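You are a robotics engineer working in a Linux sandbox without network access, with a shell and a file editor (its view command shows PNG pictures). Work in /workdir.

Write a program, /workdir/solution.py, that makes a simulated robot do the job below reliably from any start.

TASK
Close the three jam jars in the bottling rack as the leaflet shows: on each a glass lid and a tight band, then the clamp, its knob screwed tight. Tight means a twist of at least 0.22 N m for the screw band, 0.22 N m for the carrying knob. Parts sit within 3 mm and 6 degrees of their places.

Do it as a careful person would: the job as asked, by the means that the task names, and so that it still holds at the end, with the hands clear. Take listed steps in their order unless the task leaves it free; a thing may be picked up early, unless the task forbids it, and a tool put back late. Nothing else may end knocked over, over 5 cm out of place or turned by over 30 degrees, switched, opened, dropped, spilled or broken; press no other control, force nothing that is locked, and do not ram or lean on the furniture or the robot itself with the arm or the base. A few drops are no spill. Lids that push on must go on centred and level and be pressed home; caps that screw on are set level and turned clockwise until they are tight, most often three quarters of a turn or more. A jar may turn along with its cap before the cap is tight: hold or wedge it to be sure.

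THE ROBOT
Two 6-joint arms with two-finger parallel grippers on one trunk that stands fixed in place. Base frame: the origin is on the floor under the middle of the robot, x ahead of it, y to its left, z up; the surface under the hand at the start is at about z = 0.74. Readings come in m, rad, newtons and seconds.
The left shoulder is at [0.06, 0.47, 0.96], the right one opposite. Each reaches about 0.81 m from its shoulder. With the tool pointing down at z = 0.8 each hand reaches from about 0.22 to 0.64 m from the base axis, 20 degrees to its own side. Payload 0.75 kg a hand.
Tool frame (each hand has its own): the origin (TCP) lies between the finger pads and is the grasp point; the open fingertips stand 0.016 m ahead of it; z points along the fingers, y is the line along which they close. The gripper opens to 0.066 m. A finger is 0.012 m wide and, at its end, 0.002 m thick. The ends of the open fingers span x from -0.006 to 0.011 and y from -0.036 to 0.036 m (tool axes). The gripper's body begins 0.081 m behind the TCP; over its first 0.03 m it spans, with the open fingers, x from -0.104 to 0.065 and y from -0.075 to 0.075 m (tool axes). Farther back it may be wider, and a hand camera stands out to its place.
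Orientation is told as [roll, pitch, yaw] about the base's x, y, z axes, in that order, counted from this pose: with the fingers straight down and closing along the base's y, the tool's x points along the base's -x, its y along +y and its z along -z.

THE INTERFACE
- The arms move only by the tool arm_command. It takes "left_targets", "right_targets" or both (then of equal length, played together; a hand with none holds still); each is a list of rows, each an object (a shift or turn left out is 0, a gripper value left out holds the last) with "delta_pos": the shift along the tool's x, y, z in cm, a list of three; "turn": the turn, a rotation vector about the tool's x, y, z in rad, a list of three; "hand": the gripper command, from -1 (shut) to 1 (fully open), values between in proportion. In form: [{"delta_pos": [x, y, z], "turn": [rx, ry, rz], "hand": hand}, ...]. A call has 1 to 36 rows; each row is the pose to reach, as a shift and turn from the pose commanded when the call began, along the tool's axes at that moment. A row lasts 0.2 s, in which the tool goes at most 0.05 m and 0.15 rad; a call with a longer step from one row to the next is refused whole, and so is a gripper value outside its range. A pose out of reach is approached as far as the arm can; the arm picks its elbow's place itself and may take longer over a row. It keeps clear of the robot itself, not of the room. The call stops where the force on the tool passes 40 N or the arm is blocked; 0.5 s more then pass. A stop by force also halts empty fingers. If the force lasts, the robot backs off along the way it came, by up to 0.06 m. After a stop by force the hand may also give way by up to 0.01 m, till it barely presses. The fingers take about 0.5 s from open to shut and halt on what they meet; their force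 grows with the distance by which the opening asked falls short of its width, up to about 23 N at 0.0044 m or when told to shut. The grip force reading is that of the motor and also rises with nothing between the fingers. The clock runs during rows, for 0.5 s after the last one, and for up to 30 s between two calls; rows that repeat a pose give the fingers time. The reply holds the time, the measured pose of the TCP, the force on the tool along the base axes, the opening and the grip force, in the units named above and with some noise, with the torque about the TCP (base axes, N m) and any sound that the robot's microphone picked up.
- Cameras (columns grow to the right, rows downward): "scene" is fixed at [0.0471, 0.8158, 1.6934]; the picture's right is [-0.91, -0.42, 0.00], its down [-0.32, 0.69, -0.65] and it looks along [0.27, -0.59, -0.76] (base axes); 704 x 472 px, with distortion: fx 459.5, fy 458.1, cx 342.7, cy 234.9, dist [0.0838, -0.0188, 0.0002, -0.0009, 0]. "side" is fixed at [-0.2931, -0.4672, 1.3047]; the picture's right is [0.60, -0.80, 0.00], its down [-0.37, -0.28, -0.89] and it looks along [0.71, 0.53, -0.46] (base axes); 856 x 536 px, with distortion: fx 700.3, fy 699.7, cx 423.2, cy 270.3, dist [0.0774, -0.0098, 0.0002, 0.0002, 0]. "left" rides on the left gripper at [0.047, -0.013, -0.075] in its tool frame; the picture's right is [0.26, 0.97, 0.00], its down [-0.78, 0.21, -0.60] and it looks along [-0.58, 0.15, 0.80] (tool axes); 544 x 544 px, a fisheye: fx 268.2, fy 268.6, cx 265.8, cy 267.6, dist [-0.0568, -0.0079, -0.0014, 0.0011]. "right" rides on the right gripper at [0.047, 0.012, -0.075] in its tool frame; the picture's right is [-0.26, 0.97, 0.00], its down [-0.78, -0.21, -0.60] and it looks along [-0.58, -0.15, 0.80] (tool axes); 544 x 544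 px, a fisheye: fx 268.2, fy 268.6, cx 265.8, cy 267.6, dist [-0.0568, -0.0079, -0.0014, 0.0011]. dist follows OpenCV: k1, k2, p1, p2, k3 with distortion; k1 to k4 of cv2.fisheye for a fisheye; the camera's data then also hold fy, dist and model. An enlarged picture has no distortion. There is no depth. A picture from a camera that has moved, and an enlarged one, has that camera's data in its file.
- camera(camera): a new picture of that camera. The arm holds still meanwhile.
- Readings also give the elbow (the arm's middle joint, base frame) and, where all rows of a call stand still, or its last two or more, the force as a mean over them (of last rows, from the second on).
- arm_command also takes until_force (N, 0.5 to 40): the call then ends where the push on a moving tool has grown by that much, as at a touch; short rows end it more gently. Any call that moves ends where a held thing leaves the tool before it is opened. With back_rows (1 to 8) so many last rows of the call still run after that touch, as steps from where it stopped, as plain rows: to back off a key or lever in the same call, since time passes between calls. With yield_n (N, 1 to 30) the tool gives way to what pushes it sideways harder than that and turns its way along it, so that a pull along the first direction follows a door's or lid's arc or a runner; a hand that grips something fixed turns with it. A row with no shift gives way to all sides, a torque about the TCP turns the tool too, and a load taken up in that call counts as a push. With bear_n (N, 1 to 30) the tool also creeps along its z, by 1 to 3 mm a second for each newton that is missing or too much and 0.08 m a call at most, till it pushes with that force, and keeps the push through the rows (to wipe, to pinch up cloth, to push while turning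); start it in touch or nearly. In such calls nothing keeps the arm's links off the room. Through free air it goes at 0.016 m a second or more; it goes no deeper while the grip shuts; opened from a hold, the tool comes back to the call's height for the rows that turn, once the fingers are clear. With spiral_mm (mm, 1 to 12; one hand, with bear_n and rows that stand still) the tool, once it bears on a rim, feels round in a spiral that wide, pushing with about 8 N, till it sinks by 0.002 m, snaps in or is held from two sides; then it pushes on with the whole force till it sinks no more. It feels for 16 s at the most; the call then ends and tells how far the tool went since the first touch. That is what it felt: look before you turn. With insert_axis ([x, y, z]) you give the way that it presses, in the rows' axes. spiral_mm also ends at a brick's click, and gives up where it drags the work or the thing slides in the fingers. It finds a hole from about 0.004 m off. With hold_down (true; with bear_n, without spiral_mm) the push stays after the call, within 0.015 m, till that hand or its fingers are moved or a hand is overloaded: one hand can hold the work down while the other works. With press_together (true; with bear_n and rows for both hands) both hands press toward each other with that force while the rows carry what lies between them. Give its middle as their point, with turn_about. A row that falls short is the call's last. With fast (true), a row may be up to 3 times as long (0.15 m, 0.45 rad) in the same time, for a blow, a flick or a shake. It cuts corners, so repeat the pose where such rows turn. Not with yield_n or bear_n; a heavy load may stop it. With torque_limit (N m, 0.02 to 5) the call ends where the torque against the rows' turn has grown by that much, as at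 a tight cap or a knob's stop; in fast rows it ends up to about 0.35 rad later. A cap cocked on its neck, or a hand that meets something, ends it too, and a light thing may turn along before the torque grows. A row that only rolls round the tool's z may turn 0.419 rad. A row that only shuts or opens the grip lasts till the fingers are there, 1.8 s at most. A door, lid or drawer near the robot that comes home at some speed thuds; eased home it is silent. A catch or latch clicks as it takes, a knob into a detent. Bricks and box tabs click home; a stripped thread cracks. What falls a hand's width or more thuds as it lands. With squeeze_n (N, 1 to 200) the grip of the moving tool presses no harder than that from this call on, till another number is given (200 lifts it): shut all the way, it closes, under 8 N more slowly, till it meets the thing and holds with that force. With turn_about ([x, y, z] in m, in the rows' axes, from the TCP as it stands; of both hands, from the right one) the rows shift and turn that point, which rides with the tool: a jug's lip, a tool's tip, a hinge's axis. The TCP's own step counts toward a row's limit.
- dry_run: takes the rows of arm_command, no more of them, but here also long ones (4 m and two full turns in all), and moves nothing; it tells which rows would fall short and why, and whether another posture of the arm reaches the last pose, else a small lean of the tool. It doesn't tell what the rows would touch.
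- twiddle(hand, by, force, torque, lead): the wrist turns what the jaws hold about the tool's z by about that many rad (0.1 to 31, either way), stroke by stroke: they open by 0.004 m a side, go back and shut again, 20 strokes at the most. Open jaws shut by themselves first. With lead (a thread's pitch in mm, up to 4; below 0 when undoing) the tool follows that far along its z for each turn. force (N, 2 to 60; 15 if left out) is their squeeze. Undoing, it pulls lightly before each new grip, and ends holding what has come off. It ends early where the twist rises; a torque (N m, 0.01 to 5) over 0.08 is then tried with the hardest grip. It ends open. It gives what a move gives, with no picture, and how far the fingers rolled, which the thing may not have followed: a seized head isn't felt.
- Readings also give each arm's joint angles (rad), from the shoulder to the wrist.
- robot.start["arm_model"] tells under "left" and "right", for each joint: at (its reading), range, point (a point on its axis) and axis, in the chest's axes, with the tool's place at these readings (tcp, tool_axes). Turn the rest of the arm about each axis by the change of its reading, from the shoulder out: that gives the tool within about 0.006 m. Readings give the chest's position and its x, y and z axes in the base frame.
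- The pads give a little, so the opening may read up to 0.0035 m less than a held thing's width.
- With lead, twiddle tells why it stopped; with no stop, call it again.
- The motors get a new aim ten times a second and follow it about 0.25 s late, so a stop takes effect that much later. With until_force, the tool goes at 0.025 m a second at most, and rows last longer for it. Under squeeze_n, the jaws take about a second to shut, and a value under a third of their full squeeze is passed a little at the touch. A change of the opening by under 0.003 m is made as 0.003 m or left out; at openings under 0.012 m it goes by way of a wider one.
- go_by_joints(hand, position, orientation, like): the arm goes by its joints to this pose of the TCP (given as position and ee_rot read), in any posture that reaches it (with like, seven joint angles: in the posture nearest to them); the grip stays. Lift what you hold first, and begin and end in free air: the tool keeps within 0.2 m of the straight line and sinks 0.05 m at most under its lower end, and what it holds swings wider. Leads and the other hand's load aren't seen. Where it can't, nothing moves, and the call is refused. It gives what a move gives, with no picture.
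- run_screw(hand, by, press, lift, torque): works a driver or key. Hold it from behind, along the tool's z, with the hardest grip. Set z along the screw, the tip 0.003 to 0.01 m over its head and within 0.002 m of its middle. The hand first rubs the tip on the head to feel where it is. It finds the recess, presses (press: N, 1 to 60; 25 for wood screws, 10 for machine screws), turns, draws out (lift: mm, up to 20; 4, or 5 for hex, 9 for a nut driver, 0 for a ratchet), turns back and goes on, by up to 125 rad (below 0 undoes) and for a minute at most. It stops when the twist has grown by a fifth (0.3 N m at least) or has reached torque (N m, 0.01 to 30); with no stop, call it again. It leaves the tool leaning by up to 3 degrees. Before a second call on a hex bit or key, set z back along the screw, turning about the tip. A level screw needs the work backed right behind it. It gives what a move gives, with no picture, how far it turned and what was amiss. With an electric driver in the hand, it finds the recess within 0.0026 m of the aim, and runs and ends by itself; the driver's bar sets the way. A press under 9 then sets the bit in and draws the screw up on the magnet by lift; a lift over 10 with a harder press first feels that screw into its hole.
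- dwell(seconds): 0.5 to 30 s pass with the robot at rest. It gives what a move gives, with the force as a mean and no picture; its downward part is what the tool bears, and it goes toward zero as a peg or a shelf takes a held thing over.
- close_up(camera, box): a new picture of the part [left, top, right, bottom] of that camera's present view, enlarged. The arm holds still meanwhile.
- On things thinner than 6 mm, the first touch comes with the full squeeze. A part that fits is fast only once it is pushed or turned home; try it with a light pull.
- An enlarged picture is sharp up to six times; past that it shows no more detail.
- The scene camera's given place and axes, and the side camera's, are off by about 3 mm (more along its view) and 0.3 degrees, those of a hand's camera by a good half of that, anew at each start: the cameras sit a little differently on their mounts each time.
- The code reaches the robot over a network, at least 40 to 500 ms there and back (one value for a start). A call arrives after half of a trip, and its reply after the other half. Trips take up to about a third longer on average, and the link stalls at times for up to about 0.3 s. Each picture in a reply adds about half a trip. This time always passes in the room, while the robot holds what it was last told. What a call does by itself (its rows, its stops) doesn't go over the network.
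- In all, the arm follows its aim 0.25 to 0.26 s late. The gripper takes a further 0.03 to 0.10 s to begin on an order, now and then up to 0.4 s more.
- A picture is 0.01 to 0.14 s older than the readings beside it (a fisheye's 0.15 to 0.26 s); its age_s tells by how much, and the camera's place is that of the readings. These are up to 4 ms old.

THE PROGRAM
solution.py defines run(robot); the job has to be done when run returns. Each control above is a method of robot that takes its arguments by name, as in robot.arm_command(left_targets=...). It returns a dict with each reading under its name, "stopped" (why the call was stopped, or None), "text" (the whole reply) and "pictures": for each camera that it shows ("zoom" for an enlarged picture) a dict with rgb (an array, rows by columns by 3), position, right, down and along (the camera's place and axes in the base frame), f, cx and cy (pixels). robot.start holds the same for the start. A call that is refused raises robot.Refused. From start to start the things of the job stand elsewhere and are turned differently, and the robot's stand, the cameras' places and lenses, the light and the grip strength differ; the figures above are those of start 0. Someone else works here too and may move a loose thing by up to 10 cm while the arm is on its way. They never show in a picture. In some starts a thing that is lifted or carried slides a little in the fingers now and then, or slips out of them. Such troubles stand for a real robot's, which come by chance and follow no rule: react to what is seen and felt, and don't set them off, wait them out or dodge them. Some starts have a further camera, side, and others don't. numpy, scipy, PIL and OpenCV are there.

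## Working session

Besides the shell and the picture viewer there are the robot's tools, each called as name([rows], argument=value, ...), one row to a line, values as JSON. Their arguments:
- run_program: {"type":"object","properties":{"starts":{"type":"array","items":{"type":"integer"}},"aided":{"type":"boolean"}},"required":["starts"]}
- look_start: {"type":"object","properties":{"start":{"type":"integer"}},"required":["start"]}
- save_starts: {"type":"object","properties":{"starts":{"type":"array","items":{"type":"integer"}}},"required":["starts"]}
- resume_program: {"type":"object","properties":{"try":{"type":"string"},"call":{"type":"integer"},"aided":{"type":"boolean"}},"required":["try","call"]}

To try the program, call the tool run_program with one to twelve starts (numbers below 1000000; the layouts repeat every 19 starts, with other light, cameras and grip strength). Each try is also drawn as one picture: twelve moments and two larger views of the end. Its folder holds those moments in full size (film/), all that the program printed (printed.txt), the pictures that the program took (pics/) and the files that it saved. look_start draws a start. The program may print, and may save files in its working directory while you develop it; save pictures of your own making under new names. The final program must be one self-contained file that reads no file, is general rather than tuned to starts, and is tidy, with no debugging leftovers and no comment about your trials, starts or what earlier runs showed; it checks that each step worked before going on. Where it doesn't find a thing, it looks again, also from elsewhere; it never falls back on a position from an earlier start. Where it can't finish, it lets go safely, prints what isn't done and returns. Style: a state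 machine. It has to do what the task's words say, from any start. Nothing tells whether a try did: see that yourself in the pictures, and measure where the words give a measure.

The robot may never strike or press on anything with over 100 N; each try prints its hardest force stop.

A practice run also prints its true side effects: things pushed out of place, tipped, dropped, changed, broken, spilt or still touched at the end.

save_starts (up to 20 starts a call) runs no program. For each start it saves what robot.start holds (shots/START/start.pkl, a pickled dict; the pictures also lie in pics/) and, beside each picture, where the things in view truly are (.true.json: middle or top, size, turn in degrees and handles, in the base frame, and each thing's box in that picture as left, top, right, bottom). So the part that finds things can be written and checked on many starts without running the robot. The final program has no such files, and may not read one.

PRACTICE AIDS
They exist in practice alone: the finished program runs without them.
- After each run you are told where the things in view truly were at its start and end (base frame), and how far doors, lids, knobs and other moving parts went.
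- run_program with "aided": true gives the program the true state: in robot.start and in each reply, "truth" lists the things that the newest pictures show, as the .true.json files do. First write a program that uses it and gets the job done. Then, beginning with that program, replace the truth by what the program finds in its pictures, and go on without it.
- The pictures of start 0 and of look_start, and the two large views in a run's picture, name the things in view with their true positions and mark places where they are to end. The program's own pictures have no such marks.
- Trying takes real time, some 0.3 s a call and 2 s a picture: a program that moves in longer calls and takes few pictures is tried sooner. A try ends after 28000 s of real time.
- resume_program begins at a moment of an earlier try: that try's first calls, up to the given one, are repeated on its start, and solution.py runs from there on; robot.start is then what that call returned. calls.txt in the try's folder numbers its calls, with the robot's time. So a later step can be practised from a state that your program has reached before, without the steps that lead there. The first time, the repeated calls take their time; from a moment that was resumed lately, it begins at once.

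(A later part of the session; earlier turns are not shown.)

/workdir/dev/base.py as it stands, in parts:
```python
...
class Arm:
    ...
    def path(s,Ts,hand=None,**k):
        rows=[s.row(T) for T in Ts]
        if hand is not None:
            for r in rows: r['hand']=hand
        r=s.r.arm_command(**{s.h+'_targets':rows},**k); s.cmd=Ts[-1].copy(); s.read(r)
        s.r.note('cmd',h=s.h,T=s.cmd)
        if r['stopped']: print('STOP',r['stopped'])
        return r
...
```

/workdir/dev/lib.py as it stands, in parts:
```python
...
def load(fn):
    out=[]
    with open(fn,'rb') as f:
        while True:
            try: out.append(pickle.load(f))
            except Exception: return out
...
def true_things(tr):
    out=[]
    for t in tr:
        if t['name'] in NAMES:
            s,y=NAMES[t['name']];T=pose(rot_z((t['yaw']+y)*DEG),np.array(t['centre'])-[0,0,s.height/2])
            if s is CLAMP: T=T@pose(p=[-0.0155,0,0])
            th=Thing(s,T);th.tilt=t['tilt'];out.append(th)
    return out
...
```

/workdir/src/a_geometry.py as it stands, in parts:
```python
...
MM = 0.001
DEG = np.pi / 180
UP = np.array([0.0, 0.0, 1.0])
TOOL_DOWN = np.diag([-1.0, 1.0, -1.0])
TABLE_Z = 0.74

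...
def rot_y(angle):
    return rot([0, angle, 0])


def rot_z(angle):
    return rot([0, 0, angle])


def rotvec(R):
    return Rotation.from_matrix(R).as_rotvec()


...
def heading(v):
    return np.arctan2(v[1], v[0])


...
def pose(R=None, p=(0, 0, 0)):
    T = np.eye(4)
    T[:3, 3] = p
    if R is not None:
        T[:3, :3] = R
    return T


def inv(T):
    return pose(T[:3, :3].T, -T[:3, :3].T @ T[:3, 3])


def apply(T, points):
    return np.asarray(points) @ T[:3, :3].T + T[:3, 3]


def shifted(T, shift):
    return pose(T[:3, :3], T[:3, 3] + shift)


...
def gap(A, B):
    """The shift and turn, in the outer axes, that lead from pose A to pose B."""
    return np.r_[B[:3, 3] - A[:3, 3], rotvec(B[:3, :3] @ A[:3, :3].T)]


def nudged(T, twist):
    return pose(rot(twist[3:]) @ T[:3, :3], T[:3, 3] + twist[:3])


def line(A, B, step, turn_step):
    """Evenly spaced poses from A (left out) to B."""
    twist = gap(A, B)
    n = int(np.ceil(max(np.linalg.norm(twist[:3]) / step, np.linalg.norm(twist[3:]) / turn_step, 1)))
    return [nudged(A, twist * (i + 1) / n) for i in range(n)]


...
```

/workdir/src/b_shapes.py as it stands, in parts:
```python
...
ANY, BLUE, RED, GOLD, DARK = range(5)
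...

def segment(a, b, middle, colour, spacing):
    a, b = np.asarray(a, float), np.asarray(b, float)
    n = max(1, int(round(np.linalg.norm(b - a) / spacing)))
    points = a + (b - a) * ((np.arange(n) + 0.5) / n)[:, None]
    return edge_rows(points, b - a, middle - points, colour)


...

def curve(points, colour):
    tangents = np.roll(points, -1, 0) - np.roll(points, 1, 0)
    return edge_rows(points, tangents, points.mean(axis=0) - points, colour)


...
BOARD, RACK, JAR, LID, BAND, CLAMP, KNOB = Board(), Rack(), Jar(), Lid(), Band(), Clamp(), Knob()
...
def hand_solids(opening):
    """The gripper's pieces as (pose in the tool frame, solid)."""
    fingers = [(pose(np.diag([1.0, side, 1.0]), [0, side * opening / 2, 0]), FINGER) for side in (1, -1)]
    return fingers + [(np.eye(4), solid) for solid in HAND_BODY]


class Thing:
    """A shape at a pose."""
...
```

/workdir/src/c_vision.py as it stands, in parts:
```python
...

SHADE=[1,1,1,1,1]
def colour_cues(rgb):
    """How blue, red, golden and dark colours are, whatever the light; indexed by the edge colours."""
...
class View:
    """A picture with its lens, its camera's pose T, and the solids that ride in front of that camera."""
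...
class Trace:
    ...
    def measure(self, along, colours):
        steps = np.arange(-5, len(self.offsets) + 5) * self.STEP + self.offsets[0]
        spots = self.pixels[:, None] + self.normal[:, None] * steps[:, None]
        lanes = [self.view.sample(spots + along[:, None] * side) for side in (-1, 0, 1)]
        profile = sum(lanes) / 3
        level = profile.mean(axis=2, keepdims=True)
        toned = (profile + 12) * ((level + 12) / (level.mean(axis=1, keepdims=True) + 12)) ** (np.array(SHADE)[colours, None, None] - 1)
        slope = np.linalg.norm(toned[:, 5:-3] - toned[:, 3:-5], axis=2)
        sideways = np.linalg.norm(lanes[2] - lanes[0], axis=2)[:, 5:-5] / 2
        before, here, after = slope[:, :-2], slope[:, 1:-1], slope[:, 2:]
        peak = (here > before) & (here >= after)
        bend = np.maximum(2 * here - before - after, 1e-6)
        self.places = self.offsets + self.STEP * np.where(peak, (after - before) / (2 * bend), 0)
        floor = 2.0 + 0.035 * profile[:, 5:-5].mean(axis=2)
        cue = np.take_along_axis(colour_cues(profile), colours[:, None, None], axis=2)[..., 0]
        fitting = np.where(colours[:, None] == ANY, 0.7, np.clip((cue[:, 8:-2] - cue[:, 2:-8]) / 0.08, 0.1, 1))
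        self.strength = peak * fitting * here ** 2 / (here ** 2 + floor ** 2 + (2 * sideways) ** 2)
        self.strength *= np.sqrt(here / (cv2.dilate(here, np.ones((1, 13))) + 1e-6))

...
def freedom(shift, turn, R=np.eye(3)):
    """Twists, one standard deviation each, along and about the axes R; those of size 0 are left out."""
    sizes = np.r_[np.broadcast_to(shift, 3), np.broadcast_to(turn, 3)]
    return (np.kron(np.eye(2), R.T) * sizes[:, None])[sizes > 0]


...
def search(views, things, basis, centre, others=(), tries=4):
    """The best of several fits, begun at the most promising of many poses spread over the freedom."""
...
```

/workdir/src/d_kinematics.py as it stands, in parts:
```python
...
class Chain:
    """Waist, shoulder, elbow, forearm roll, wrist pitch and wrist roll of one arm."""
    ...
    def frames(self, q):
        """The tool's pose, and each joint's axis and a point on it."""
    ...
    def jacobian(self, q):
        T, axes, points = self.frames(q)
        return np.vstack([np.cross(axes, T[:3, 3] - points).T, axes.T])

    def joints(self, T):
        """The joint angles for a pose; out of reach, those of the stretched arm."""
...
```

View /workdir/tmp/a.png

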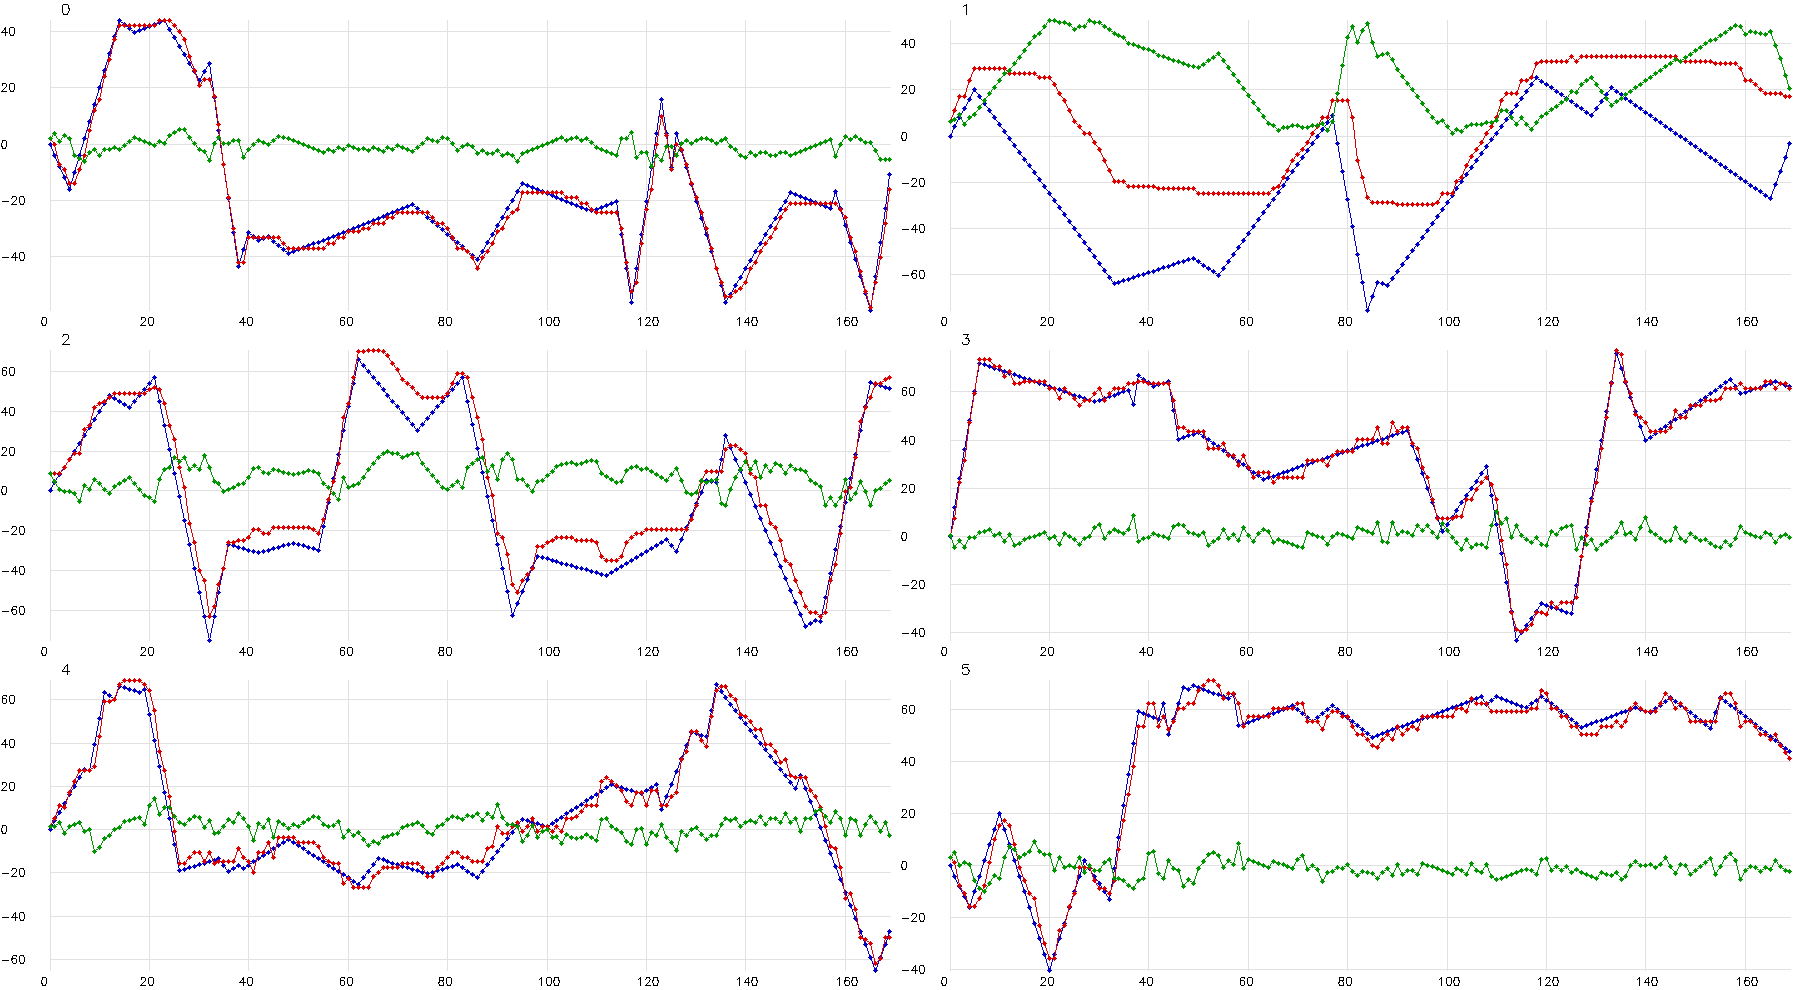

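```bash
cd /workdir && python3 - <<'E'
import re
s=open('src/c_vision.py').read()
s=s.replace("SHADE=[1,1,1,1,1]\n","")
s=s.replace("""        toned = (profile + 12) * ((level + 12) / (level.mean(axis=1, keepdims=True) + 12)) ** (np.array(SHADE)[colours, None, None] - 1)
""","""        shade = (level + 12) / (level.mean(axis=1, keepdims=True) + 12)
        toned = (profile + 12) / np.where(colours[:, None, None] == BLUE, np.sqrt(shade), 1)
""")
open('src/c_vision.py','w').write(s)
s=open('src/b_shapes.py').read()
a=s.index('def segment(');b=s.index('def curve(')
open('src/b_shapes.py','w').write(s[:a]+s[b:])
E
cat > src/e_arm.py <<'E'


# ---------------------------------------------------------------- driving an arm

class Arm:
    """One arm's motors. Poses here are as the motors read them.

    Friction makes each joint rest behind its command, by a lag that depends on the way it last went;
    the lags are learnt while moving and added to the commands.
    """

    def __init__(self, robot, side):
        self.robot, self.side = robot, side
        self.chain = Chain(robot.start, side)
        self.lags = np.array([[3, 40, 16, 2, 4, 4], [-3, 4, -2, -2, -3, -4]]) * 0.001
        self.read(robot.start)
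        self.command = self.reading

    def read(self, reply):
        value = {key.removeprefix(self.side + '_'): entry for key, entry in reply.items()}
        self.reading = pose(Rotation.from_euler('xyz', value['ee_rot']).as_matrix() @ TOOL_DOWN, value['position'])
        self.q = self.chain.joints(self.reading)
        self.opening = value['gripper_width']
        self.force, self.moment = np.array(value['contact_force']), np.array(value['moment'])
        self.stopped = reply.get('stopped')
        if self.stopped:
            self.command = self.reading

    def jump(self, T):
        """Goes to a pose by the joints, after which the commanded pose is known exactly."""
        angles = Rotation.from_matrix(T[:3, :3] @ TOOL_DOWN).as_euler('xyz')
        reply = self.robot.go_by_joints(hand=self.side, position=T[:3, 3].tolist(), orientation=angles.tolist())
        self.command = T
        self.read(reply)

    def send(self, commands, opening=None, **options):
        grip = {} if opening is None else {'hand': float(np.clip(2 * opening / FULL_OPENING - 1, -1, 1))}
        for first in range(0, len(commands), 36):
            batch = commands[first:first + 36]
            steps = [inv(self.command) @ T for T in batch]
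            rows = [{'delta_pos': (S[:3, 3] * 100).tolist(), 'turn': rotvec(S[:3, :3]).tolist(), **grip} for S in steps]
            reply = self.robot.arm_command(**{self.side + '_targets': rows}, **options)
            self.command = batch[-1]
            self.read(reply)
            if self.stopped:
                break

    def follow(self, path, learn=0.6, **options):
        """Moves through a list of joint angles; returns whether it got to the end without a stop."""
        q, commands = self.q, [self.command]
        lag = q - self.chain.joints(self.command)
        way = np.zeros(6)
        for goal in path:
            pull = np.clip(np.abs(goal - q) / 0.002, 0, 1)
            way += (np.sign(goal - q) - way) * pull
            lag += (np.where(goal > q, self.lags[1], self.lags[0]) - lag) * pull
            for stage in ([q, goal] if goal is path[0] else [goal]):
                commands += line(commands[-1], self.chain.pose(stage - lag), 48 * MM, 0.145)
            q = goal
        self.send(commands[1:], **options)
        if not self.stopped:
            self.lags[(way > 0).astype(int), range(6)] += learn * np.abs(way) * np.clip(self.q - q, -0.02, 0.02)
        return not self.stopped

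    def trim(self, T, point, tolerance, tries=5):
        """Corrects the pose till a point of the tool is within the tolerance, sparing the sticky shoulder."""
        weights = np.r_[[1] * 3, [0.04] * 3]
        for _ in range(tries):
            arm = self.reading[:3, :3] @ point
            error = gap(self.reading @ pose(p=point), T @ pose(p=point)) * weights
            if np.linalg.norm(error) < tolerance:
                break
            J = self.chain.jacobian(self.q)
            J[:3] += np.cross(J[3:].T, arm).T
            for used in ([1, 0, 1, 1, 1, 1], [1] * 6):
                A = J * weights[:, None] * used
                step = np.linalg.lstsq(A, error, rcond=1e-4)[0]
                if np.linalg.norm(A @ step - error) < 0.6 * tolerance:
                    break
            self.follow([self.q + step], learn=0.4)
E
sed -i 's/^TABLE_Z = 0.74/TABLE_Z = 0.74\nFULL_OPENING = 0.066/' src/a_geometry.py
cat > src/f_calibration.py <<'E'


# ---------------------------------------------------------------- where the hands truly are

class Calibration:
    """A Kalman filter over the errors of both arms and over the places of board and rack.

    Every hand picture that shows the board or the rack corrects it. The state is in standard deviations.
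    """
    ARM = {'left': slice(0, 30), 'right': slice(30, 60)}
    PLACE = {BOARD: slice(60, 63), RACK: slice(63, 66)}
    PLACE_FREEDOM = freedom([4 * MM, 4 * MM, 0], [0, 0, 1.5 * DEG])
    MOUNT_FREEDOM = freedom(2 * MM, 0.005)

    def __init__(self, board, rack):
        self.marks = {BOARD: board, RACK: rack}
        self.x, self.P = np.zeros(66), np.eye(66)
        self.last = {}

    @staticmethod
    def effects(chain, q, load):
        """The tool's twist per unit of: joint offsets, base offsets, sag, and what only holds nearby."""
        T, axes, points = chain.frames(q)
        J = chain.jacobian(q)
        weights = [(8, points[1:3].mean(axis=0)), (7.5, points[2:4].mean(axis=0)),
                   (7, apply(T, [-0.015, 0, -0.11])), (load, T[:3, 3])]
        torques = [sum(w * np.cross(UP, at - points[j]) @ axes[j] for w, at in weights[np.clip(j - 1, 0, 2):])
                   for j in range(6)]
        base = np.eye(6)
        base[:3, 3:] = np.cross(np.eye(3), T[:3, 3] - chain.shoulder).T
        return np.hstack([J * 0.03, base @ freedom(5 * MM, 0.01), J * torques * [0, 0.005, 0.01, 0.03, 0.03, 0.1],
                          freedom(0.5 * MM, 0.002)])

    def tool(self, arm, reading, load=0):
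        """The true pose of the tool that reads so."""
        return nudged(reading, self.effects(arm.chain, arm.chain.joints(reading), load) @ self.x[self.ARM[arm.side]][:24])

    def reading(self, arm, tool, load=0):
        """The reading at which the tool truly has this pose."""
        reading = tool
        for _ in range(4):
            reading = nudged(reading, gap(self.tool(arm, reading, load), tool))
        return reading

    def mount(self, side, nominal):
        return nudged(nominal, self.x[self.ARM[side]][24:] @ self.MOUNT_FREEDOM)

    def loosen(self, shape, share):
        """Allows for the board or the rack having been pushed."""
        self.P[self.PLACE[shape], self.PLACE[shape]] += np.eye(3) * share ** 2

    def forget_nearby(self, arm):
        way = np.linalg.norm(arm.q - self.last.get(arm.side, arm.q))
        self.last[arm.side] = arm.q
        keep = np.ones(len(self.x))
        keep[self.ARM[arm.side]][18:24] = 0.9 * np.exp(-way / 0.5)
        self.x, self.P = self.x * keep, self.P * np.outer(keep, keep) + np.diag(1 - keep ** 2)

    def register(self, arm, view, nominal, load, others):
        """Learns from a hand picture and gives it its true pose; returns the landmarks that were met."""
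        self.forget_nearby(arm)
        met = []
        for shapes in ([RACK], [BOARD], []):
            tool = self.tool(arm, arm.reading, load)
            view.T = tool @ self.mount(arm.side, nominal)
            for shape in shapes:
                mark = self.marks[shape]
                centre = mark.T[:3, 3]
                G = np.zeros((6, len(self.x)))
                G[:, self.PLACE[shape]] = self.PLACE_FREEDOM.T
                G[:, self.ARM[arm.side]] = -np.hstack([
                    carried(self.effects(arm.chain, arm.q, load), centre - tool[:3, 3]),
                    carried(np.kron(np.eye(2), tool[:3, :3]) @ self.MOUNT_FREEDOM, centre - view.T[:3, 3])])
                root = np.linalg.cholesky(G @ self.P @ G.T + freedom(0.3 * MM, 0.002) ** 2)
                fit = search([view], [mark], root.T, centre, [self.marks[RACK], *others], tries=2)
                self.debug = getattr(self, 'debug', []) + [(shape.name, fit.count, round(float(fit.quality), 2), round(float(fit.x @ fit.x), 1))]
                if fit.count > 25 and fit.quality > 0.33:
                    gain = self.P @ np.linalg.solve(root, G).T
                    self.x += gain @ fit.x
                    self.P -= gain @ (np.eye(6) - np.linalg.inv(fit.information)) @ gain.T
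                    for kind, place in self.PLACE.items():
                        self.marks[kind].T = nudged(self.marks[kind].T, self.x[place] @ self.PLACE_FREEDOM)
                        self.x[place] = 0
                    met.append(shape)
        return met


def carried(twists, offset):
    """The same motions (columns), told about a point that lies an offset away."""
    return np.vstack([twists[:3] + np.cross(twists[3:].T, offset).T, twists[3:]])
E
cat > t.py <<'E'
import sys; sys.path.insert(0,'dev')
from lib import *
L=load('runs/004_start8/log.pkl');st=L[0][2]
D=pickle.load(open('tmp/cal2.pkl','rb'))
th=true_things(st['truth'])
class Rb: start=st
for first in (0,5,11,17):
  th=true_things(st['truth'])
  B=[t for t in th if t.shape is BOARD][0];R=[t for t in th if t.shape is RACK][0];oth=[t for t in th if t not in (B,R)]
  C=Calibration(B,R);C.P[60:,60:]*=0.01
  for h in ('left','right'):
    A=Arm(Rb,h)
    for d in [d for d in D if d['h']==h][first:first+(26 if first==0 else 3)]:
        A.reading=d['T'];A.q=A.chain.joints(d['T']);X=inv(d['T'])@d['read'];v=View(d['pic']);v.riders=[(inv(X)@a,s) for a,s in hand_solids(0.066)]
        pre=C.tool(A,A.reading)@C.mount(h,X);C.debug=[];t=time.time()
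        C.register(A,v,X,0,oth)
        print(first,h,(gap(pre,v.T)*1e3).round(1),(gap(v.T,d['true'])*1e3).round(1),C.debug,round(time.time()-t,2))
    print('mount',C.x[C.ARM[h]][24:]@C.MOUNT_FREEDOM*1e3,np.sqrt(np.diag(C.P))[C.ARM[h]][24:])
E
python3 t.py
```

```text
0 left [  4.5   8.9   0.  -17.7  48.9  11.1] [ 0.7 -0.6  1.1  0.6  4.7  0.5] [('rack', 121, 0.42, 1.6), ('board', 127, 0.68, 4.7)] 0.36
0 left [-0.9  0.3  0.5  2.1  0.9  9.3] [-0.7 -1.8  0.5  3.9  0.5  3.1] [('rack', 24, 0.36, 0.2), ('board', 113, 0.75, 2.2)] 0.15
0 left [-1.1 -1.4  1.2 -1.8  0.1  0.6] [ 1.  -0.1  0.2  0.4  3.4 -0.9] [('rack', 133, 0.53, 4.3), ('board', 87, 0.73, 2.1)] 0.23
0 left [ 0.1 -0.3 -0.4 -0.3 -0.3 -0.1] [-0.5  0.8  0.7 -3.7 -0.1  0.8] [('rack', 34, 0.66, 0.0), ('board', 81, 0.75, 0.8)] 0.14
0 left [ 0.1 -0.  -0.4  0.4  1.1  0.5] [ 0.3 -0.6  0.8  0.6  2.6  1.3] [('rack', 33, 0.65, 0.1), ('board', 117, 0.73, 0.4)] 0.16
0 left [-0.9 -0.1  0.3 -1.3 -2.5  0.3] [ 0.9  0.7  0.7 -2.4  2.3 -1.7] [('rack', 28, 0.64, 0.1), ('board', 85, 0.68, 0.9)] 0.14
0 left [ 0.3 -0.1  0.4  0.5  1.1  0.2] [ 0.5  0.4  0.6 -0.2  2.3 -0.2] [('rack', 40, 0.62, 0.1), ('board', 137, 0.76, 0.2)] 0.19
0 left [ 0.4  0.  -0.3 -0.9  0.8  0.1] [ 0.1 -0.3  0.2 -0.1  1.1 -0.1] [('rack', 38, 0.74, 0.1), ('board', 111, 0.76, 1.5)] 0.17
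0 left [ 0.3  0.1  0.4 -1.  -0.8  0.7] [ 0.4  0.4  0.2 -2.   1.2 -1.6] [('rack', 12, 0.22, 1.1), ('board', 105, 0.71, 0.6)] 0.2
0 left [-0.  -0.6  0.8  4.4  0.5  0.3] [ 0.7  1.2 -0.3 -6.2  2.  -1.2] [('rack', 27, 0.49, 0.6), ('board', 163, 0.61, 8.2)] 0.2
0 left [ 0.   0.3 -0.2 -2.2 -0.5  0.1] [-0.7  0.7 -0.4 -2.6 -1.3  0.3] [('rack', 40, 0.64, 0.3), ('board', 82, 0.73, 0.4)] 0.22
0 left [ 0.2 -0.3  0.3  2.6  0.5  0.8] [ 0.4  0.2  0.5 -4.9  3.6  1.2] [('rack', 37, 0.32, 2.1), ('board', 122, 0.63, 0.8)] 0.2
0 left [-0.1 -1.2 -0.1  3.5 -0.8  0.2] [ 0.9  2.3 -0.5 -9.9  2.2 -2. ] [('rack', 26, 0.6, 0.2), ('board', 164, 0.63, 7.5)] 0.27
0 left [ 0.3  0.8 -0.3 -0.3  4.5 -2.9] [-0.7  1.2 -0.3 -7.7 -1.1  2. ] [('rack', 22, 0.49, 1.7), ('board', 153, 0.59, 3.2)] 0.26
0 left [-0.6  0.1  0.1 -2.1 -2.2  1.9] [ 0.4  1.  -0.  -2.4  0.2 -0.1] [('rack', 10, 0.45, 0.2), ('board', 96, 0.67, 1.7)] 0.22
0 left [ 0.4  0.2 -0.1 -0.8  0.1 -0.1] [-0.6  1.5 -0.  -2.8 -0.7 -1.5] [('rack', 44, 0.6, 0.1), ('board', 142, 0.73, 0.5)] 0.25
0 left [ 0.6  0.1  0.1 -1.9  1.5 -0.9] [ 0.2  0.5 -0.7 -5.6  1.  -0. ] [('rack', 34, 0.53, 3.0), ('board', 148, 0.64, 2.0)] 0.18
0 left [-0.5  0.1 -0.2  1.2 -0.5 -0.2] [-0.3  0.  -0.5  0.2 -1.7  1.1] [('rack', 21, 0.65, 1.2), ('board', 125, 0.63, 0.7)] 0.16
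0 left [ 0.3 -0.1 -0.1 -2.8  0.9 -0.1] [-0.4  0.4 -0.8 -2.7 -0.8  0. ] [('rack', 28, 0.54, 0.9), ('board', 108, 0.7, 1.8)] 0.16
0 left [-0.   0.  -0.1  1.3  0.6  0.4] [-0.1  0.1  0.3 -0.6  1.1 -0.2] [('rack', 23, 0.52, 0.3), ('board', 35, 0.67, 0.3)] 0.13
0 left [ 0.3 -0.3 -0.  -1.4 -0.8  0.1] [-0.3  0.4 -0.5 -2.9 -0.1 -1.1] [('rack', 25, 0.58, 0.1), ('board', 133, 0.74, 1.4)] 0.15
0 left [-1.1  0.5  0.2  1.7  0.4  0.3] [ 0.5 -0.5  0.1  1.4  0.1  2.1] [('rack', 20, 0.63, 1.7), ('board', 136, 0.67, 4.2)] 0.15
0 left [-0.1  0.2 -0.1 -1.7 -0.7 -0.7] [ 0.3  0.4 -0.9 -1.3 -1.8  0.5] [('rack', 3, 0.23, 0.4), ('board', 130, 0.61, 2.4)] 0.15
0 left [ 0.6  0.  -0.2  0.9 -0.3 -0. ] [ 0.5  0.4 -0.1 -2.9  0.5 -2. ] [('rack', 30, 0.6, 0.1), ('board', 123, 0.71, 0.8)] 0.15
0 left [ 0.  -0.3 -0.   0.7  0.   1. ] [-0.4 -0.8  0.  -0.8 -0.5  0.4] [('rack', 0, 0.0, 0.4), ('board', 114, 0.67, 0.5)] 0.12
0 left [ 0.1  0.3  0.  -0.9 -0.5 -1. ] [-0.2  0.3  0.3 -1.3 -0.5 -1.3] [('rack', 39, 0.63, 0.1), ('board', 137, 0.74, 1.5)] 0.16
mount [ 0.673  2.433 -0.667  0.401  0.99  -1.944] [0.318 0.292 0.681 0.286 0.365 0.973]
0 right [ -0.5   2.4  -2.5   5.5  -1.6 -10.4] [-1.4  0.8  0.7 -1.  -2.1 -2.9] [('rack', 170, 0.42, 0.2), ('board', 144, 0.72, 6.4)] 0.3
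0 right [  1.2  -1.   -1.5   0.3 -15.7  -4.8] [ 0.   0.4  0.9  0.6  1.3 -2.1] [('rack', 111, 0.52, 1.8), ('board', 126, 0.76, 2.1)] 0.17
0 right [ 0.1  0.5  0.4 -0.2  2.2 -0.5] [0.3 0.2 0.3 0.1 1.6 0.6] [('rack', 38, 0.62, 0.1), ('board', 88, 0.71, 2.0)] 0.14
0 right [-0.1 -0.1 -0.2 -0.2 -0.5 -0.6] [ 0.3  0.9  1.4 -1.   2.2 -1.7] [('rack', 42, 0.69, 0.0), ('board', 114, 0.75, 0.3)] 0.15
0 right [-0.3  0.1  0.   0.5 -2.  -0.1] [-0.3  1.7  1.3 -3.2  0.2 -1.3] [('rack', 31, 0.68, 0.0), ('board', 97, 0.7, 0.4)] 0.13
0 right [-0.4 -0.3  0.4  0.7  1.  -0.4] [-0.2  0.5  0.4 -1.2  0.4 -0.4] [('rack', 15, 0.59, 0.1), ('board', 72, 0.7, 0.3)] 0.23
0 right [0.  0.2 0.1 0.9 0.2 1.3] [-0.5 -0.1  0.7 -1.5 -1.  -0.9] [('rack', 52, 0.46, 0.1), ('board', 95, 0.71, 0.1)] 0.24
0 right [ 0.2 -0.2  0.   0.5  0.3 -0.4] [-0.7  0.1  0.6  0.4 -0.6 -1.9] [('rack', 44, 0.68, 0.2), ('board', 142, 0.75, 0.1)] 0.28
0 right [ 0.1  0.  -0.1 -0.3  0.  -0.5] [-0.9  1.8  1.7 -2.9  0.1 -2.1] [('rack', 23, 0.67, 0.0), ('board', 119, 0.74, 0.1)] 0.21
0 right [-0.5 -0.   0.3 -0.2 -0.6  0.7] [ 0.2  1.   0.8 -2.   1.  -0. ] [('rack', 34, 0.64, 0.1), ('board', 124, 0.7, 0.7)] 0.25
0 right [ 0.3 -0.  -0.1  0.5 -0.3 -0.6] [-0.   0.2  0.8 -0.9  1.1 -1.2] [('rack', 43, 0.66, 0.4), ('board', 97, 0.71, 0.1)] 0.23
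0 right [-0.4 -0.4  0.1  0.8 -0.3  0.1] [-0.5  1.4  1.1 -3.1 -0.  -1.1] [('rack', 31, 0.6, 0.2), ('board', 140, 0.72, 0.1)] 0.26
0 right [ 0.   0.1 -0.1 -1.1 -0.5 -0.8] [-0.2  0.4  0.8 -0.3  0.3 -0.8] [('rack', 35, 0.67, 0.0), ('board', 131, 0.76, 0.2)] 0.25
0 right [ 0.2  0.1 -0.1  1.1  0.5  0.9] [-0.4  1.9  1.6 -3.3  1.  -1. ] [('rack', 54, 0.65, 0.2), ('board', 139, 0.72, 0.2)] 0.26
0 right [-0.1 -0.1  0.1 -0.1  0.  -0.3] [-0.3  0.8  0.8 -2.1  0.2 -0.9] [('rack', 35, 0.6, 0.1), ('board', 112, 0.74, 0.2)] 0.21
0 right [ 0.1 -0.1 -0.   0.3  0.1  0. ] [ 0.1  0.4  0.7 -0.1  1.3 -1.7] [('rack', 30, 0.69, 0.1), ('board', 69, 0.74, 0.0)] 0.2
0 right [-0.  -0.1 -0.  -0.8  0.4  0.1] [-0.2  1.2  0.9 -2.7  0.3 -0.8] [('rack', 36, 0.68, 0.2), ('board', 118, 0.74, 0.1)] 0.18
0 right [-0.5  0.1  0.   1.2 -0.6  0.6] [-0.9  2.3  1.4 -4.9 -1.2 -1.9] [('rack', 25, 0.65, 0.3), ('board', 147, 0.69, 1.1)] 0.23
0 right [-0.8  0.1 -0.3 -1.2 -0.5 -0.2] [ 0.8  1.2  0.3 -1.7  1.2 -0.9] [('rack', 9, 0.55, 0.5), ('board', 148, 0.76, 1.6)] 0.18
0 right [ 0.4  0.1  0.   0.4 -1.1 -0.6] [ 0.6  0.8  1.1 -1.3  2.  -0.2] [('rack', 50, 0.72, 0.1), ('board', 144, 0.76, 0.5)] 0.26
0 right [-0.  -0.2  0.   0.3  0.5  0.5] [ 0.5  0.7  0.8 -1.5  2.   0.3] [('rack', 41, 0.64, 0.1), ('board', 116, 0.72, 0.1)] 0.25
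0 right [ 0.1  0.2 -0.1 -0.1 -0.4  0. ] [ 1.1  0.5  1.  -0.5  3.4 -1.2] [('rack', 47, 0.66, 0.1), ('board', 71, 0.71, 0.0)] 0.24
0 right [-0.7 -0.2 -0.2  0.4 -0.3  1.1] [-0.   1.7  1.2 -2.   1.2 -2.8] [('rack', 40, 0.68, 0.1), ('board', 162, 0.7, 1.6)] 0.25
0 right [ 0.2 -0.3 -0.   0.3  0.1 -0.8] [-0.1  1.8  1.5 -2.7  1.5 -1.7] [('rack', 33, 0.65, 0.0), ('board', 116, 0.68, 0.4)] 0.27
0 right [ 0.1 -0.  -0.2 -0.5 -0.6 -0.1] [-0.9  1.   0.7 -2.  -1.1 -1.7] [('rack', 29, 0.58, 0.4), ('board', 100, 0.73, 0.1)] 0.2
0 right [-0.   0.1  0.1  0.1  0.5 -0. ] [ 1.2  0.9  0.8 -1.3  4.2 -0.9] [('rack', 19, 0.63, 0.0), ('board', 87, 0.72, 0.0)] 0.27
mount [-1.17  -0.211 -0.346 -1.531 -6.58   0.573] [0.303 0.286 0.688 0.277 0.343 0.979]
5 left [  3.    6.4   2.3 -15.   51.2  19.4] [ 1.2 -0.1  0.4  0.6  4.   0.3] [('rack', 70, 0.44, 1.0), ('board', 85, 0.68, 7.7)] 0.35
5 left [-1.7 -0.6  0.4 -0.5  1.5  7.2] [ 0.6  0.6  0.8 -0.9  2.9  0. ] [('rack', 62, 0.57, 0.6), ('board', 136, 0.77, 0.4)] 0.2
5 left [ 0.7  0.3 -0.1 -1.4  1.2  0.4] [ 0.1 -0.5  0.4  0.1  1.4  0.7] [('rack', 38, 0.73, 0.0), ('board', 111, 0.76, 1.7)] 0.19
mount [-0.432  0.789 -0.378  0.395  1.03  -0.415] [0.918 0.905 0.914 0.914 0.939 0.986]
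5 right [  1.    2.9  -2.7   7.  -16.7 -13.5] [-0.   0.1 -0.  -0.5  0.1  0.4] [('rack', 215, 0.52, 0.7), ('board', 72, 0.71, 0.1)] 0.34
5 right [-1.4  0.7  0.1  8.5  5.5 -0.9] [-0.2  0.8  0.4 -0.3 -0.8  1. ] [('rack', 127, 0.45, 0.7), ('board', 96, 0.69, 0.3)] 0.2
5 right [ 0.4  0.1 -0.4  0.9 -0.2 -0.7] [-0.7  0.1  0.3  1.  -0.9 -0.8] [('rack', 37, 0.7, 0.2), ('board', 143, 0.75, 0.9)] 0.17
mount [-0.087  0.573  0.126 -0.346 -2.907  0.282] [0.726 0.627 0.909 0.684 0.855 0.982]
11 left [ -1.    6.1  -1.7 -16.2  34.6  41.2] [ 4.6  1.2 -0.2 -8.1 15.9 -1.4] [('rack', 178, 0.28, 0.6), ('board', 119, 0.64, 2.1)] 0.3
11 left [ 2.8 -2.6  0.6  1.2  8.9 -7.9] [  2.4   4.6  -1.9 -13.9   4.7  -4. ] [('rack', 139, 0.44, 1.9), ('board', 168, 0.63, 8.9)] 0.19
11 left [ 2.   0.3 -1.2 -3.2  6.3 -5. ] [ 0.4  1.7 -0.7 -9.1 -0.   0.4] [('rack', 18, 0.48, 0.5), ('board', 151, 0.6, 3.2)] 0.17
mount [ 0.193  0.789 -0.005 -0.394  1.014 -0.765] [0.842 0.822 0.866 0.888 0.895 0.982]
11 right [ -1.    1.8  -2.9  13.7 -11.2 -12.1] [ 0.4  2.   1.5 -3.7  1.9 -1.8] [('rack', 162, 0.49, 0.7), ('board', 139, 0.72, 0.4)] 0.41
11 right [  2.    1.6  -0.6 -11.6  -1.3  -7.1] [-0.7 -1.  -0.1  2.4 -1.8 -0.4] [('rack', 195, 0.49, 2.2), ('board', 132, 0.75, 0.4)] 0.32
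11 right [-0.   0.8  0.3  2.   1.9  1.1] [-0.6  0.5  0.1 -0.8 -0.4 -0.7] [('rack', 143, 0.53, 0.9), ('board', 140, 0.71, 0.9)] 0.19
mount [-1.192  0.621 -0.121 -0.005 -4.787  0.13 ] [0.677 0.736 0.864 0.712 0.721 0.983]
17 left [ 4.3  8.6 -1.8  6.8 47.  36.9] [ 1.  -1.7  1.2  2.   5.1  4.4] [('rack', 224, 0.43, 1.8), ('board', 125, 0.62, 3.0)] 0.33
17 left [-0.6 -4.7  0.9  0.2 -2.7 -0.4] [ 2.3  2.8  1.4 -8.8  7.6 -0.6] [('rack', 131, 0.5, 1.6), ('board', 107, 0.73, 8.2)] 0.2
17 left [-1.3  1.1 -1.8  1.3  6.9  6.1] [ 1.   1.5  0.3 -3.6  5.6  0.8] [('rack', 169, 0.43, 2.0), ('board', 35, 0.65, 2.7)] 0.15
mount [ 0.673 -0.078  0.543 -0.483 -0.062  0.069] [0.916 0.948 0.935 0.888 0.925 0.987]
17 right [ -2.6   2.1  -4.9  11.4 -18.8 -13.8] [ 1.7  2.5  3.6 -5.4  6.2 -2.7] [('rack', 155, 0.51, 0.5), ('board', 147, 0.69, 2.5)] 0.3
17 right [  1.5   0.   -1.6 -11.4  -6.5  -9.4] [ 1.7  0.4  0.9 -1.   4.4 -0.6] [('rack', 215, 0.47, 1.7), ('board', 147, 0.76, 0.3)] 0.23
17 right [ 1.7 -0.3  0.1 -0.3  0.7 -2.1] [ 1.4  0.9  1.2 -1.6  4.4 -0.1] [('rack', 105, 0.54, 1.8), ('board', 143, 0.76, 1.4)] 0.17
mount [-0.539 -0.051 -0.086  0.103 -5.539  0.135] [0.777 0.813 0.889 0.706 0.789 0.984]
```

```bash
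cd /workdir && cat > src/g_hand.py <<'E'


# ---------------------------------------------------------------- a hand, in true coordinates

class Hand:
    """An arm with its gripper and camera. held is the thing in the fingers, with its pose in the tool frame."""

    def __init__(self, robot, side, calibration):
        self.robot, self.side, self.calibration = robot, side, calibration
        self.arm = Arm(robot, side)
        self.chain = self.arm.chain
        self.nominal_mount = inv(self.arm.reading) @ View(robot.start['pictures'][side]).T
        self.held = None

    @property
    def load(self):
        return 2.0 if self.held and self.held.shape is JAR else 0.0

    @property
    def tool(self):
        return self.calibration.tool(self.arm, self.arm.reading, self.load)

    def reading_for(self, T):
        return self.calibration.reading(self.arm, T, self.load)

    def look(self, things):
        view = View(self.robot.camera(camera=self.side)['pictures'][self.side])
        self.arm.reading = view.T @ inv(self.nominal_mount)
        self.arm.q = self.chain.joints(self.arm.reading)
        back = inv(self.calibration.mount(self.side, self.nominal_mount))
        view.riders = [(back @ T, solid) for T, solid in hand_solids(self.arm.opening)]
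        cover = things + ([Thing(self.held.shape, self.tool @ self.held.T)] if self.held else [])
        view.met = self.calibration.register(self.arm, view, self.nominal_mount, self.load, cover)
        return view

    def move(self, *waypoints, step=30 * MM, **options):
        poses = [self.arm.reading]
        for T in waypoints:
            poses += line(poses[-1], self.reading_for(T), step, 0.12)
        return self.arm.follow([self.chain.joints(T) for T in poses[1:]], **options)

    def settle(self, T, point=np.zeros(3), tolerance=0.8 * MM):
        self.arm.trim(self.reading_for(T), point, tolerance)

    def grip(self, opening, **options):
        self.arm.send([self.arm.command], opening, **options)
E
cat > dev/ex.py <<'E'
import sys; sys.path.insert(0,'/workdir/dev')
from lib import *
class Rec:
    def __init__(s,robot):
        s.r=robot; s.start=s.last=robot.start; s.Refused=robot.Refused; s.f=open('log.pkl','wb'); pickle.dump(('start',{},robot.start),s.f); s.n=0; s.known={}
    def note(s,name,**k):
        pickle.dump((name,k,None),s.f); s.f.flush()
    def __getattr__(s,n):
        def call(**k):
            s.n+=1
            r=getattr(s.r,n)(**k); pickle.dump((n,k,r),s.f); s.f.flush(); s.last=r
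            extra=[l for l in r['text'].split('\n') if l and not l.startswith(('left','right','chest','clock'))]
            if n not in('camera','close_up') and extra: print(' #',s.n,n,' | '.join(extra)[:400])
            return r
        return call
def grasp(point,psi,lam,pad=0.012):
    R=rot_z(psi)@rot_y(lam)@np.diag([1.,-1,-1])
    return pose(R,np.array(point)-R[:,2]*pad)
class Ex:
    def __init__(s,robot,state=None):
        s.r=Rec(robot)
        if state: 
            st=pickle.load(open(state,'rb')); s.r.start={**st['start'],**{k:v for k,v in robot.start.items() if k!='pictures'}}
            class R0: start=st['start']
        s.th=true_things(st['start']['truth'] if state else robot.start['truth'])
        s.B=[t for t in s.th if t.shape is BOARD][0];s.K=[t for t in s.th if t.shape is RACK][0]
        s.th=[t for t in s.th if t not in (s.B,s.K)]
        s.C=Calibration(s.B,s.K);s.C.P[60:,60:]*=0.001
        s.L=Hand(R0 if state else s.r,'left',s.C);s.R=Hand(R0 if state else s.r,'right',s.C)
        s.start0=st['start'] if state else robot.start
        if state:
            s.C.x,s.C.P,s.K.T,s.B.T=st['C']
            for t,T in zip(s.th,st['th']): t.T=T
            for h,(c,rd) in zip((s.L,s.R),st['cmd']):
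                h.robot=h.arm.robot=s.r;h.arm.read(s.r.dwell(seconds=0.5));h.arm.command=c
    def save(s,name):
        pickle.dump(dict(start=s.start0,C=(s.C.x,s.C.P,s.K.T,s.B.T),th=[t.T for t in s.th],cmd=[(h.arm.command,h.arm.reading) for h in (s.L,s.R)]),open(name+'.pkl','wb'));print('saved',name,'at call',s.r.n)
    def near(s,shape,xy): return min([t for t in s.th if t.shape is shape],key=lambda t:np.linalg.norm(t.T[:2,3]-xy[:2]))
    def truth(s,shape,p):
        c=[t for t in true_things(s.r.last['truth']) if t.shape is shape]
        return min(c,key=lambda t:np.linalg.norm(t.middle-p)) if c else None
    def say(s,tag,h,shape=None,ref=None):
        t=shape and s.truth(shape,h.tool[:3,3]);ref=np.zeros(3) if ref is None else ref
        print(tag,'tcp',((h.tool[:3,3]-ref)*1e3).round(1),'w%.1f'%(h.arm.opening*1e3),'F',h.arm.force.round(0),'Mz',h.arm.moment[2],*((shape.name,((t.T[:3,3]-ref)*1e3).round(1),'yaw%.0f'%(heading(t.T[:,0])/DEG),'tilt',t.tilt) if t else ()))
    def look(s,h,tag=''):
        s.C.debug=[];pre=h.tool;v=h.look(s.th);s.r.note('view',T=v.T,tool=h.tool,side=h.side,w=h.arm.opening,tag=tag,held=h.held and (h.held.shape.name,h.held.T))
        print('  look',tag,(gap(pre,h.tool)*1e3).round(1),s.C.debug);return v
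    def home(s,h,xy=None):
        p=np.r_[xy if xy is not None else h.chain.shoulder[:2]*[1,.75]+[.3,0],1.0]
        h.arm.jump(grasp(p,heading(h.chain.shoulder-p),0))
    def survey(s,h):
        sg=1 if h.side=='left' else -1;y0=s.K.T[1,3]
        for i,(x,y,z,dp,l) in enumerate([(.42,.22,1.0,0,.6),(.52,.17,.95,-.7,.65),(.42,.13,.93,.7,.6)]):
            p=np.array([x,y0+sg*y,z]);T=grasp(p,heading(h.chain.shoulder-p)+sg*dp,l)
            h.arm.jump(T) if i==0 else h.move(T)
            s.look(h,'survey')
    def pick(s,h,t,z,psi,lam,**o):
        G=grasp(apply(t.T,[0,0,z]),psi,lam)
        top=lambda T:shifted(T,[0,0,0.97-T[2,3]])
        h.move(top(h.tool),top(G),shifted(G,UP*0.035),opening=0.066);s.look(h,'pre '+t.shape.name)
        h.move(shifted(G,UP*0.018),step=0.008);h.settle(shifted(G,UP*0.018));h.move(G,step=0.006);s.say('down',h,t.shape,G[:3,3])
        h.settle(G);s.say('settled',h,t.shape,G[:3,3])
        h.grip(0,**o);s.say('shut',h,t.shape,G[:3,3]);h.held=Thing(t.shape,inv(h.tool)@t.T);s.th.remove(t);s.carry=t
        h.move(shifted(G,UP*0.04),step=0.01);s.look(h,'held '+t.shape.name);s.true_hold(h)
    def true_hold(s,h):
        t=s.truth(h.held.shape,h.tool[:3,3]);old=h.held.T;T=h.tool@old;T[:3,3]=t.T[:3,3];h.held.T=inv(h.tool)@T;print('  slip',(gap(old,h.held.T)[:3]*1e3).round(1),'tilt',t.tilt)
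    def place(s,h,P,above,release=True):
        top=lambda T:shifted(T,[0,0,0.97-T[2,3]]);G=lambda dz:shifted(P,UP*dz)@inv(h.held.T);sh=h.held.shape
        h.move(top(h.tool),top(G(0)),G(above+0.015));s.look(h,'over '+sh.name);s.true_hold(h)
        h.move(G(above),step=0.006);h.settle(G(above),h.held.T[:3,3]);s.look(h,'hover '+sh.name);s.say('hover',h,sh,P[:3,3])
        n=int(np.ceil(above/0.008))
        for k in range(n):
            h.move(G(above*(n-1-k)/n),step=0.004,learn=0);s.say('in',h,sh,P[:3,3])
        s.carry.T=P;s.th.append(s.carry);h.held=None
        if release: s.release(h,sh,P)
    def release(s,h,sh,P):
        h.grip(h.arm.opening+0.012);s.say('open',h,sh,P[:3,3]);h.move(shifted(h.tool,UP*0.05),step=0.01);s.look(h,'after '+sh.name);s.say('left',h,sh,P[:3,3])
    def socket(s,k,z):
        return pose(rot_z(0),s.K.T[:3,3]+rot_z(k*120*DEG)@[0.062,0,z])
E
cat > solution.py <<'E'
import sys; sys.path.insert(0,'/workdir/dev')
from ex import *
def run(robot):
    e=Ex(robot);L,R=e.L,e.R
    e.home(L);e.survey(R)
    rad=lambda h,T:heading(h.chain.shoulder-T[:3,3])
    b=e.near(BAND,np.array([.35,-.1]));e.pick(R,b,0.009,rad(R,b.T),0)
    e.place(R,pose(b.T[:3,:3],[.33,.0,.74]),0.008);R.move(shifted(R.tool,UP*.15));e.home(R)
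    e.survey(L)
    j=e.near(JAR,np.array([.36,.36]));e.pick(L,j,0.066,rad(L,j.T),0)
    P=e.socket(1,.010);P[:3,:3]=rot_z(round(heading(j.T[:,0])/(60*DEG))*60*DEG);e.place(L,P,0.027)
    l=e.near(LID,np.array([.44,.30]));e.pick(L,l,0.0095,120*DEG,0)
    P=e.socket(1,.0783);P[:3,:3]=l.T[:3,:3];e.place(L,P,0.009)
    e.pick(L,b,0.009,120*DEG,0)
    P=e.socket(1,.079);P[:3,:3]=b.T[:3,:3];e.place(L,P,0.017,False);P=e.socket(1,0)
    e.save('band')
    r=e.r.dry_run(left_targets=[{'delta_pos':[0,0,-100]}]);print(r['text'])
    for i in range(4):
        L.move(shifted(L.tool,-UP*.0015),learn=0);e.say('press',L,BAND,P[:3,3])
    for i in range(10):
        r=e.r.twiddle(hand='left',by=1.0,force=15,torque=0.3,lead=3);L.arm.read(r);e.say('tw',L,BAND,P[:3,3])
        if r['stopped']: break
    e.release(L,BAND,P)
E
```

```text
(no output)
```

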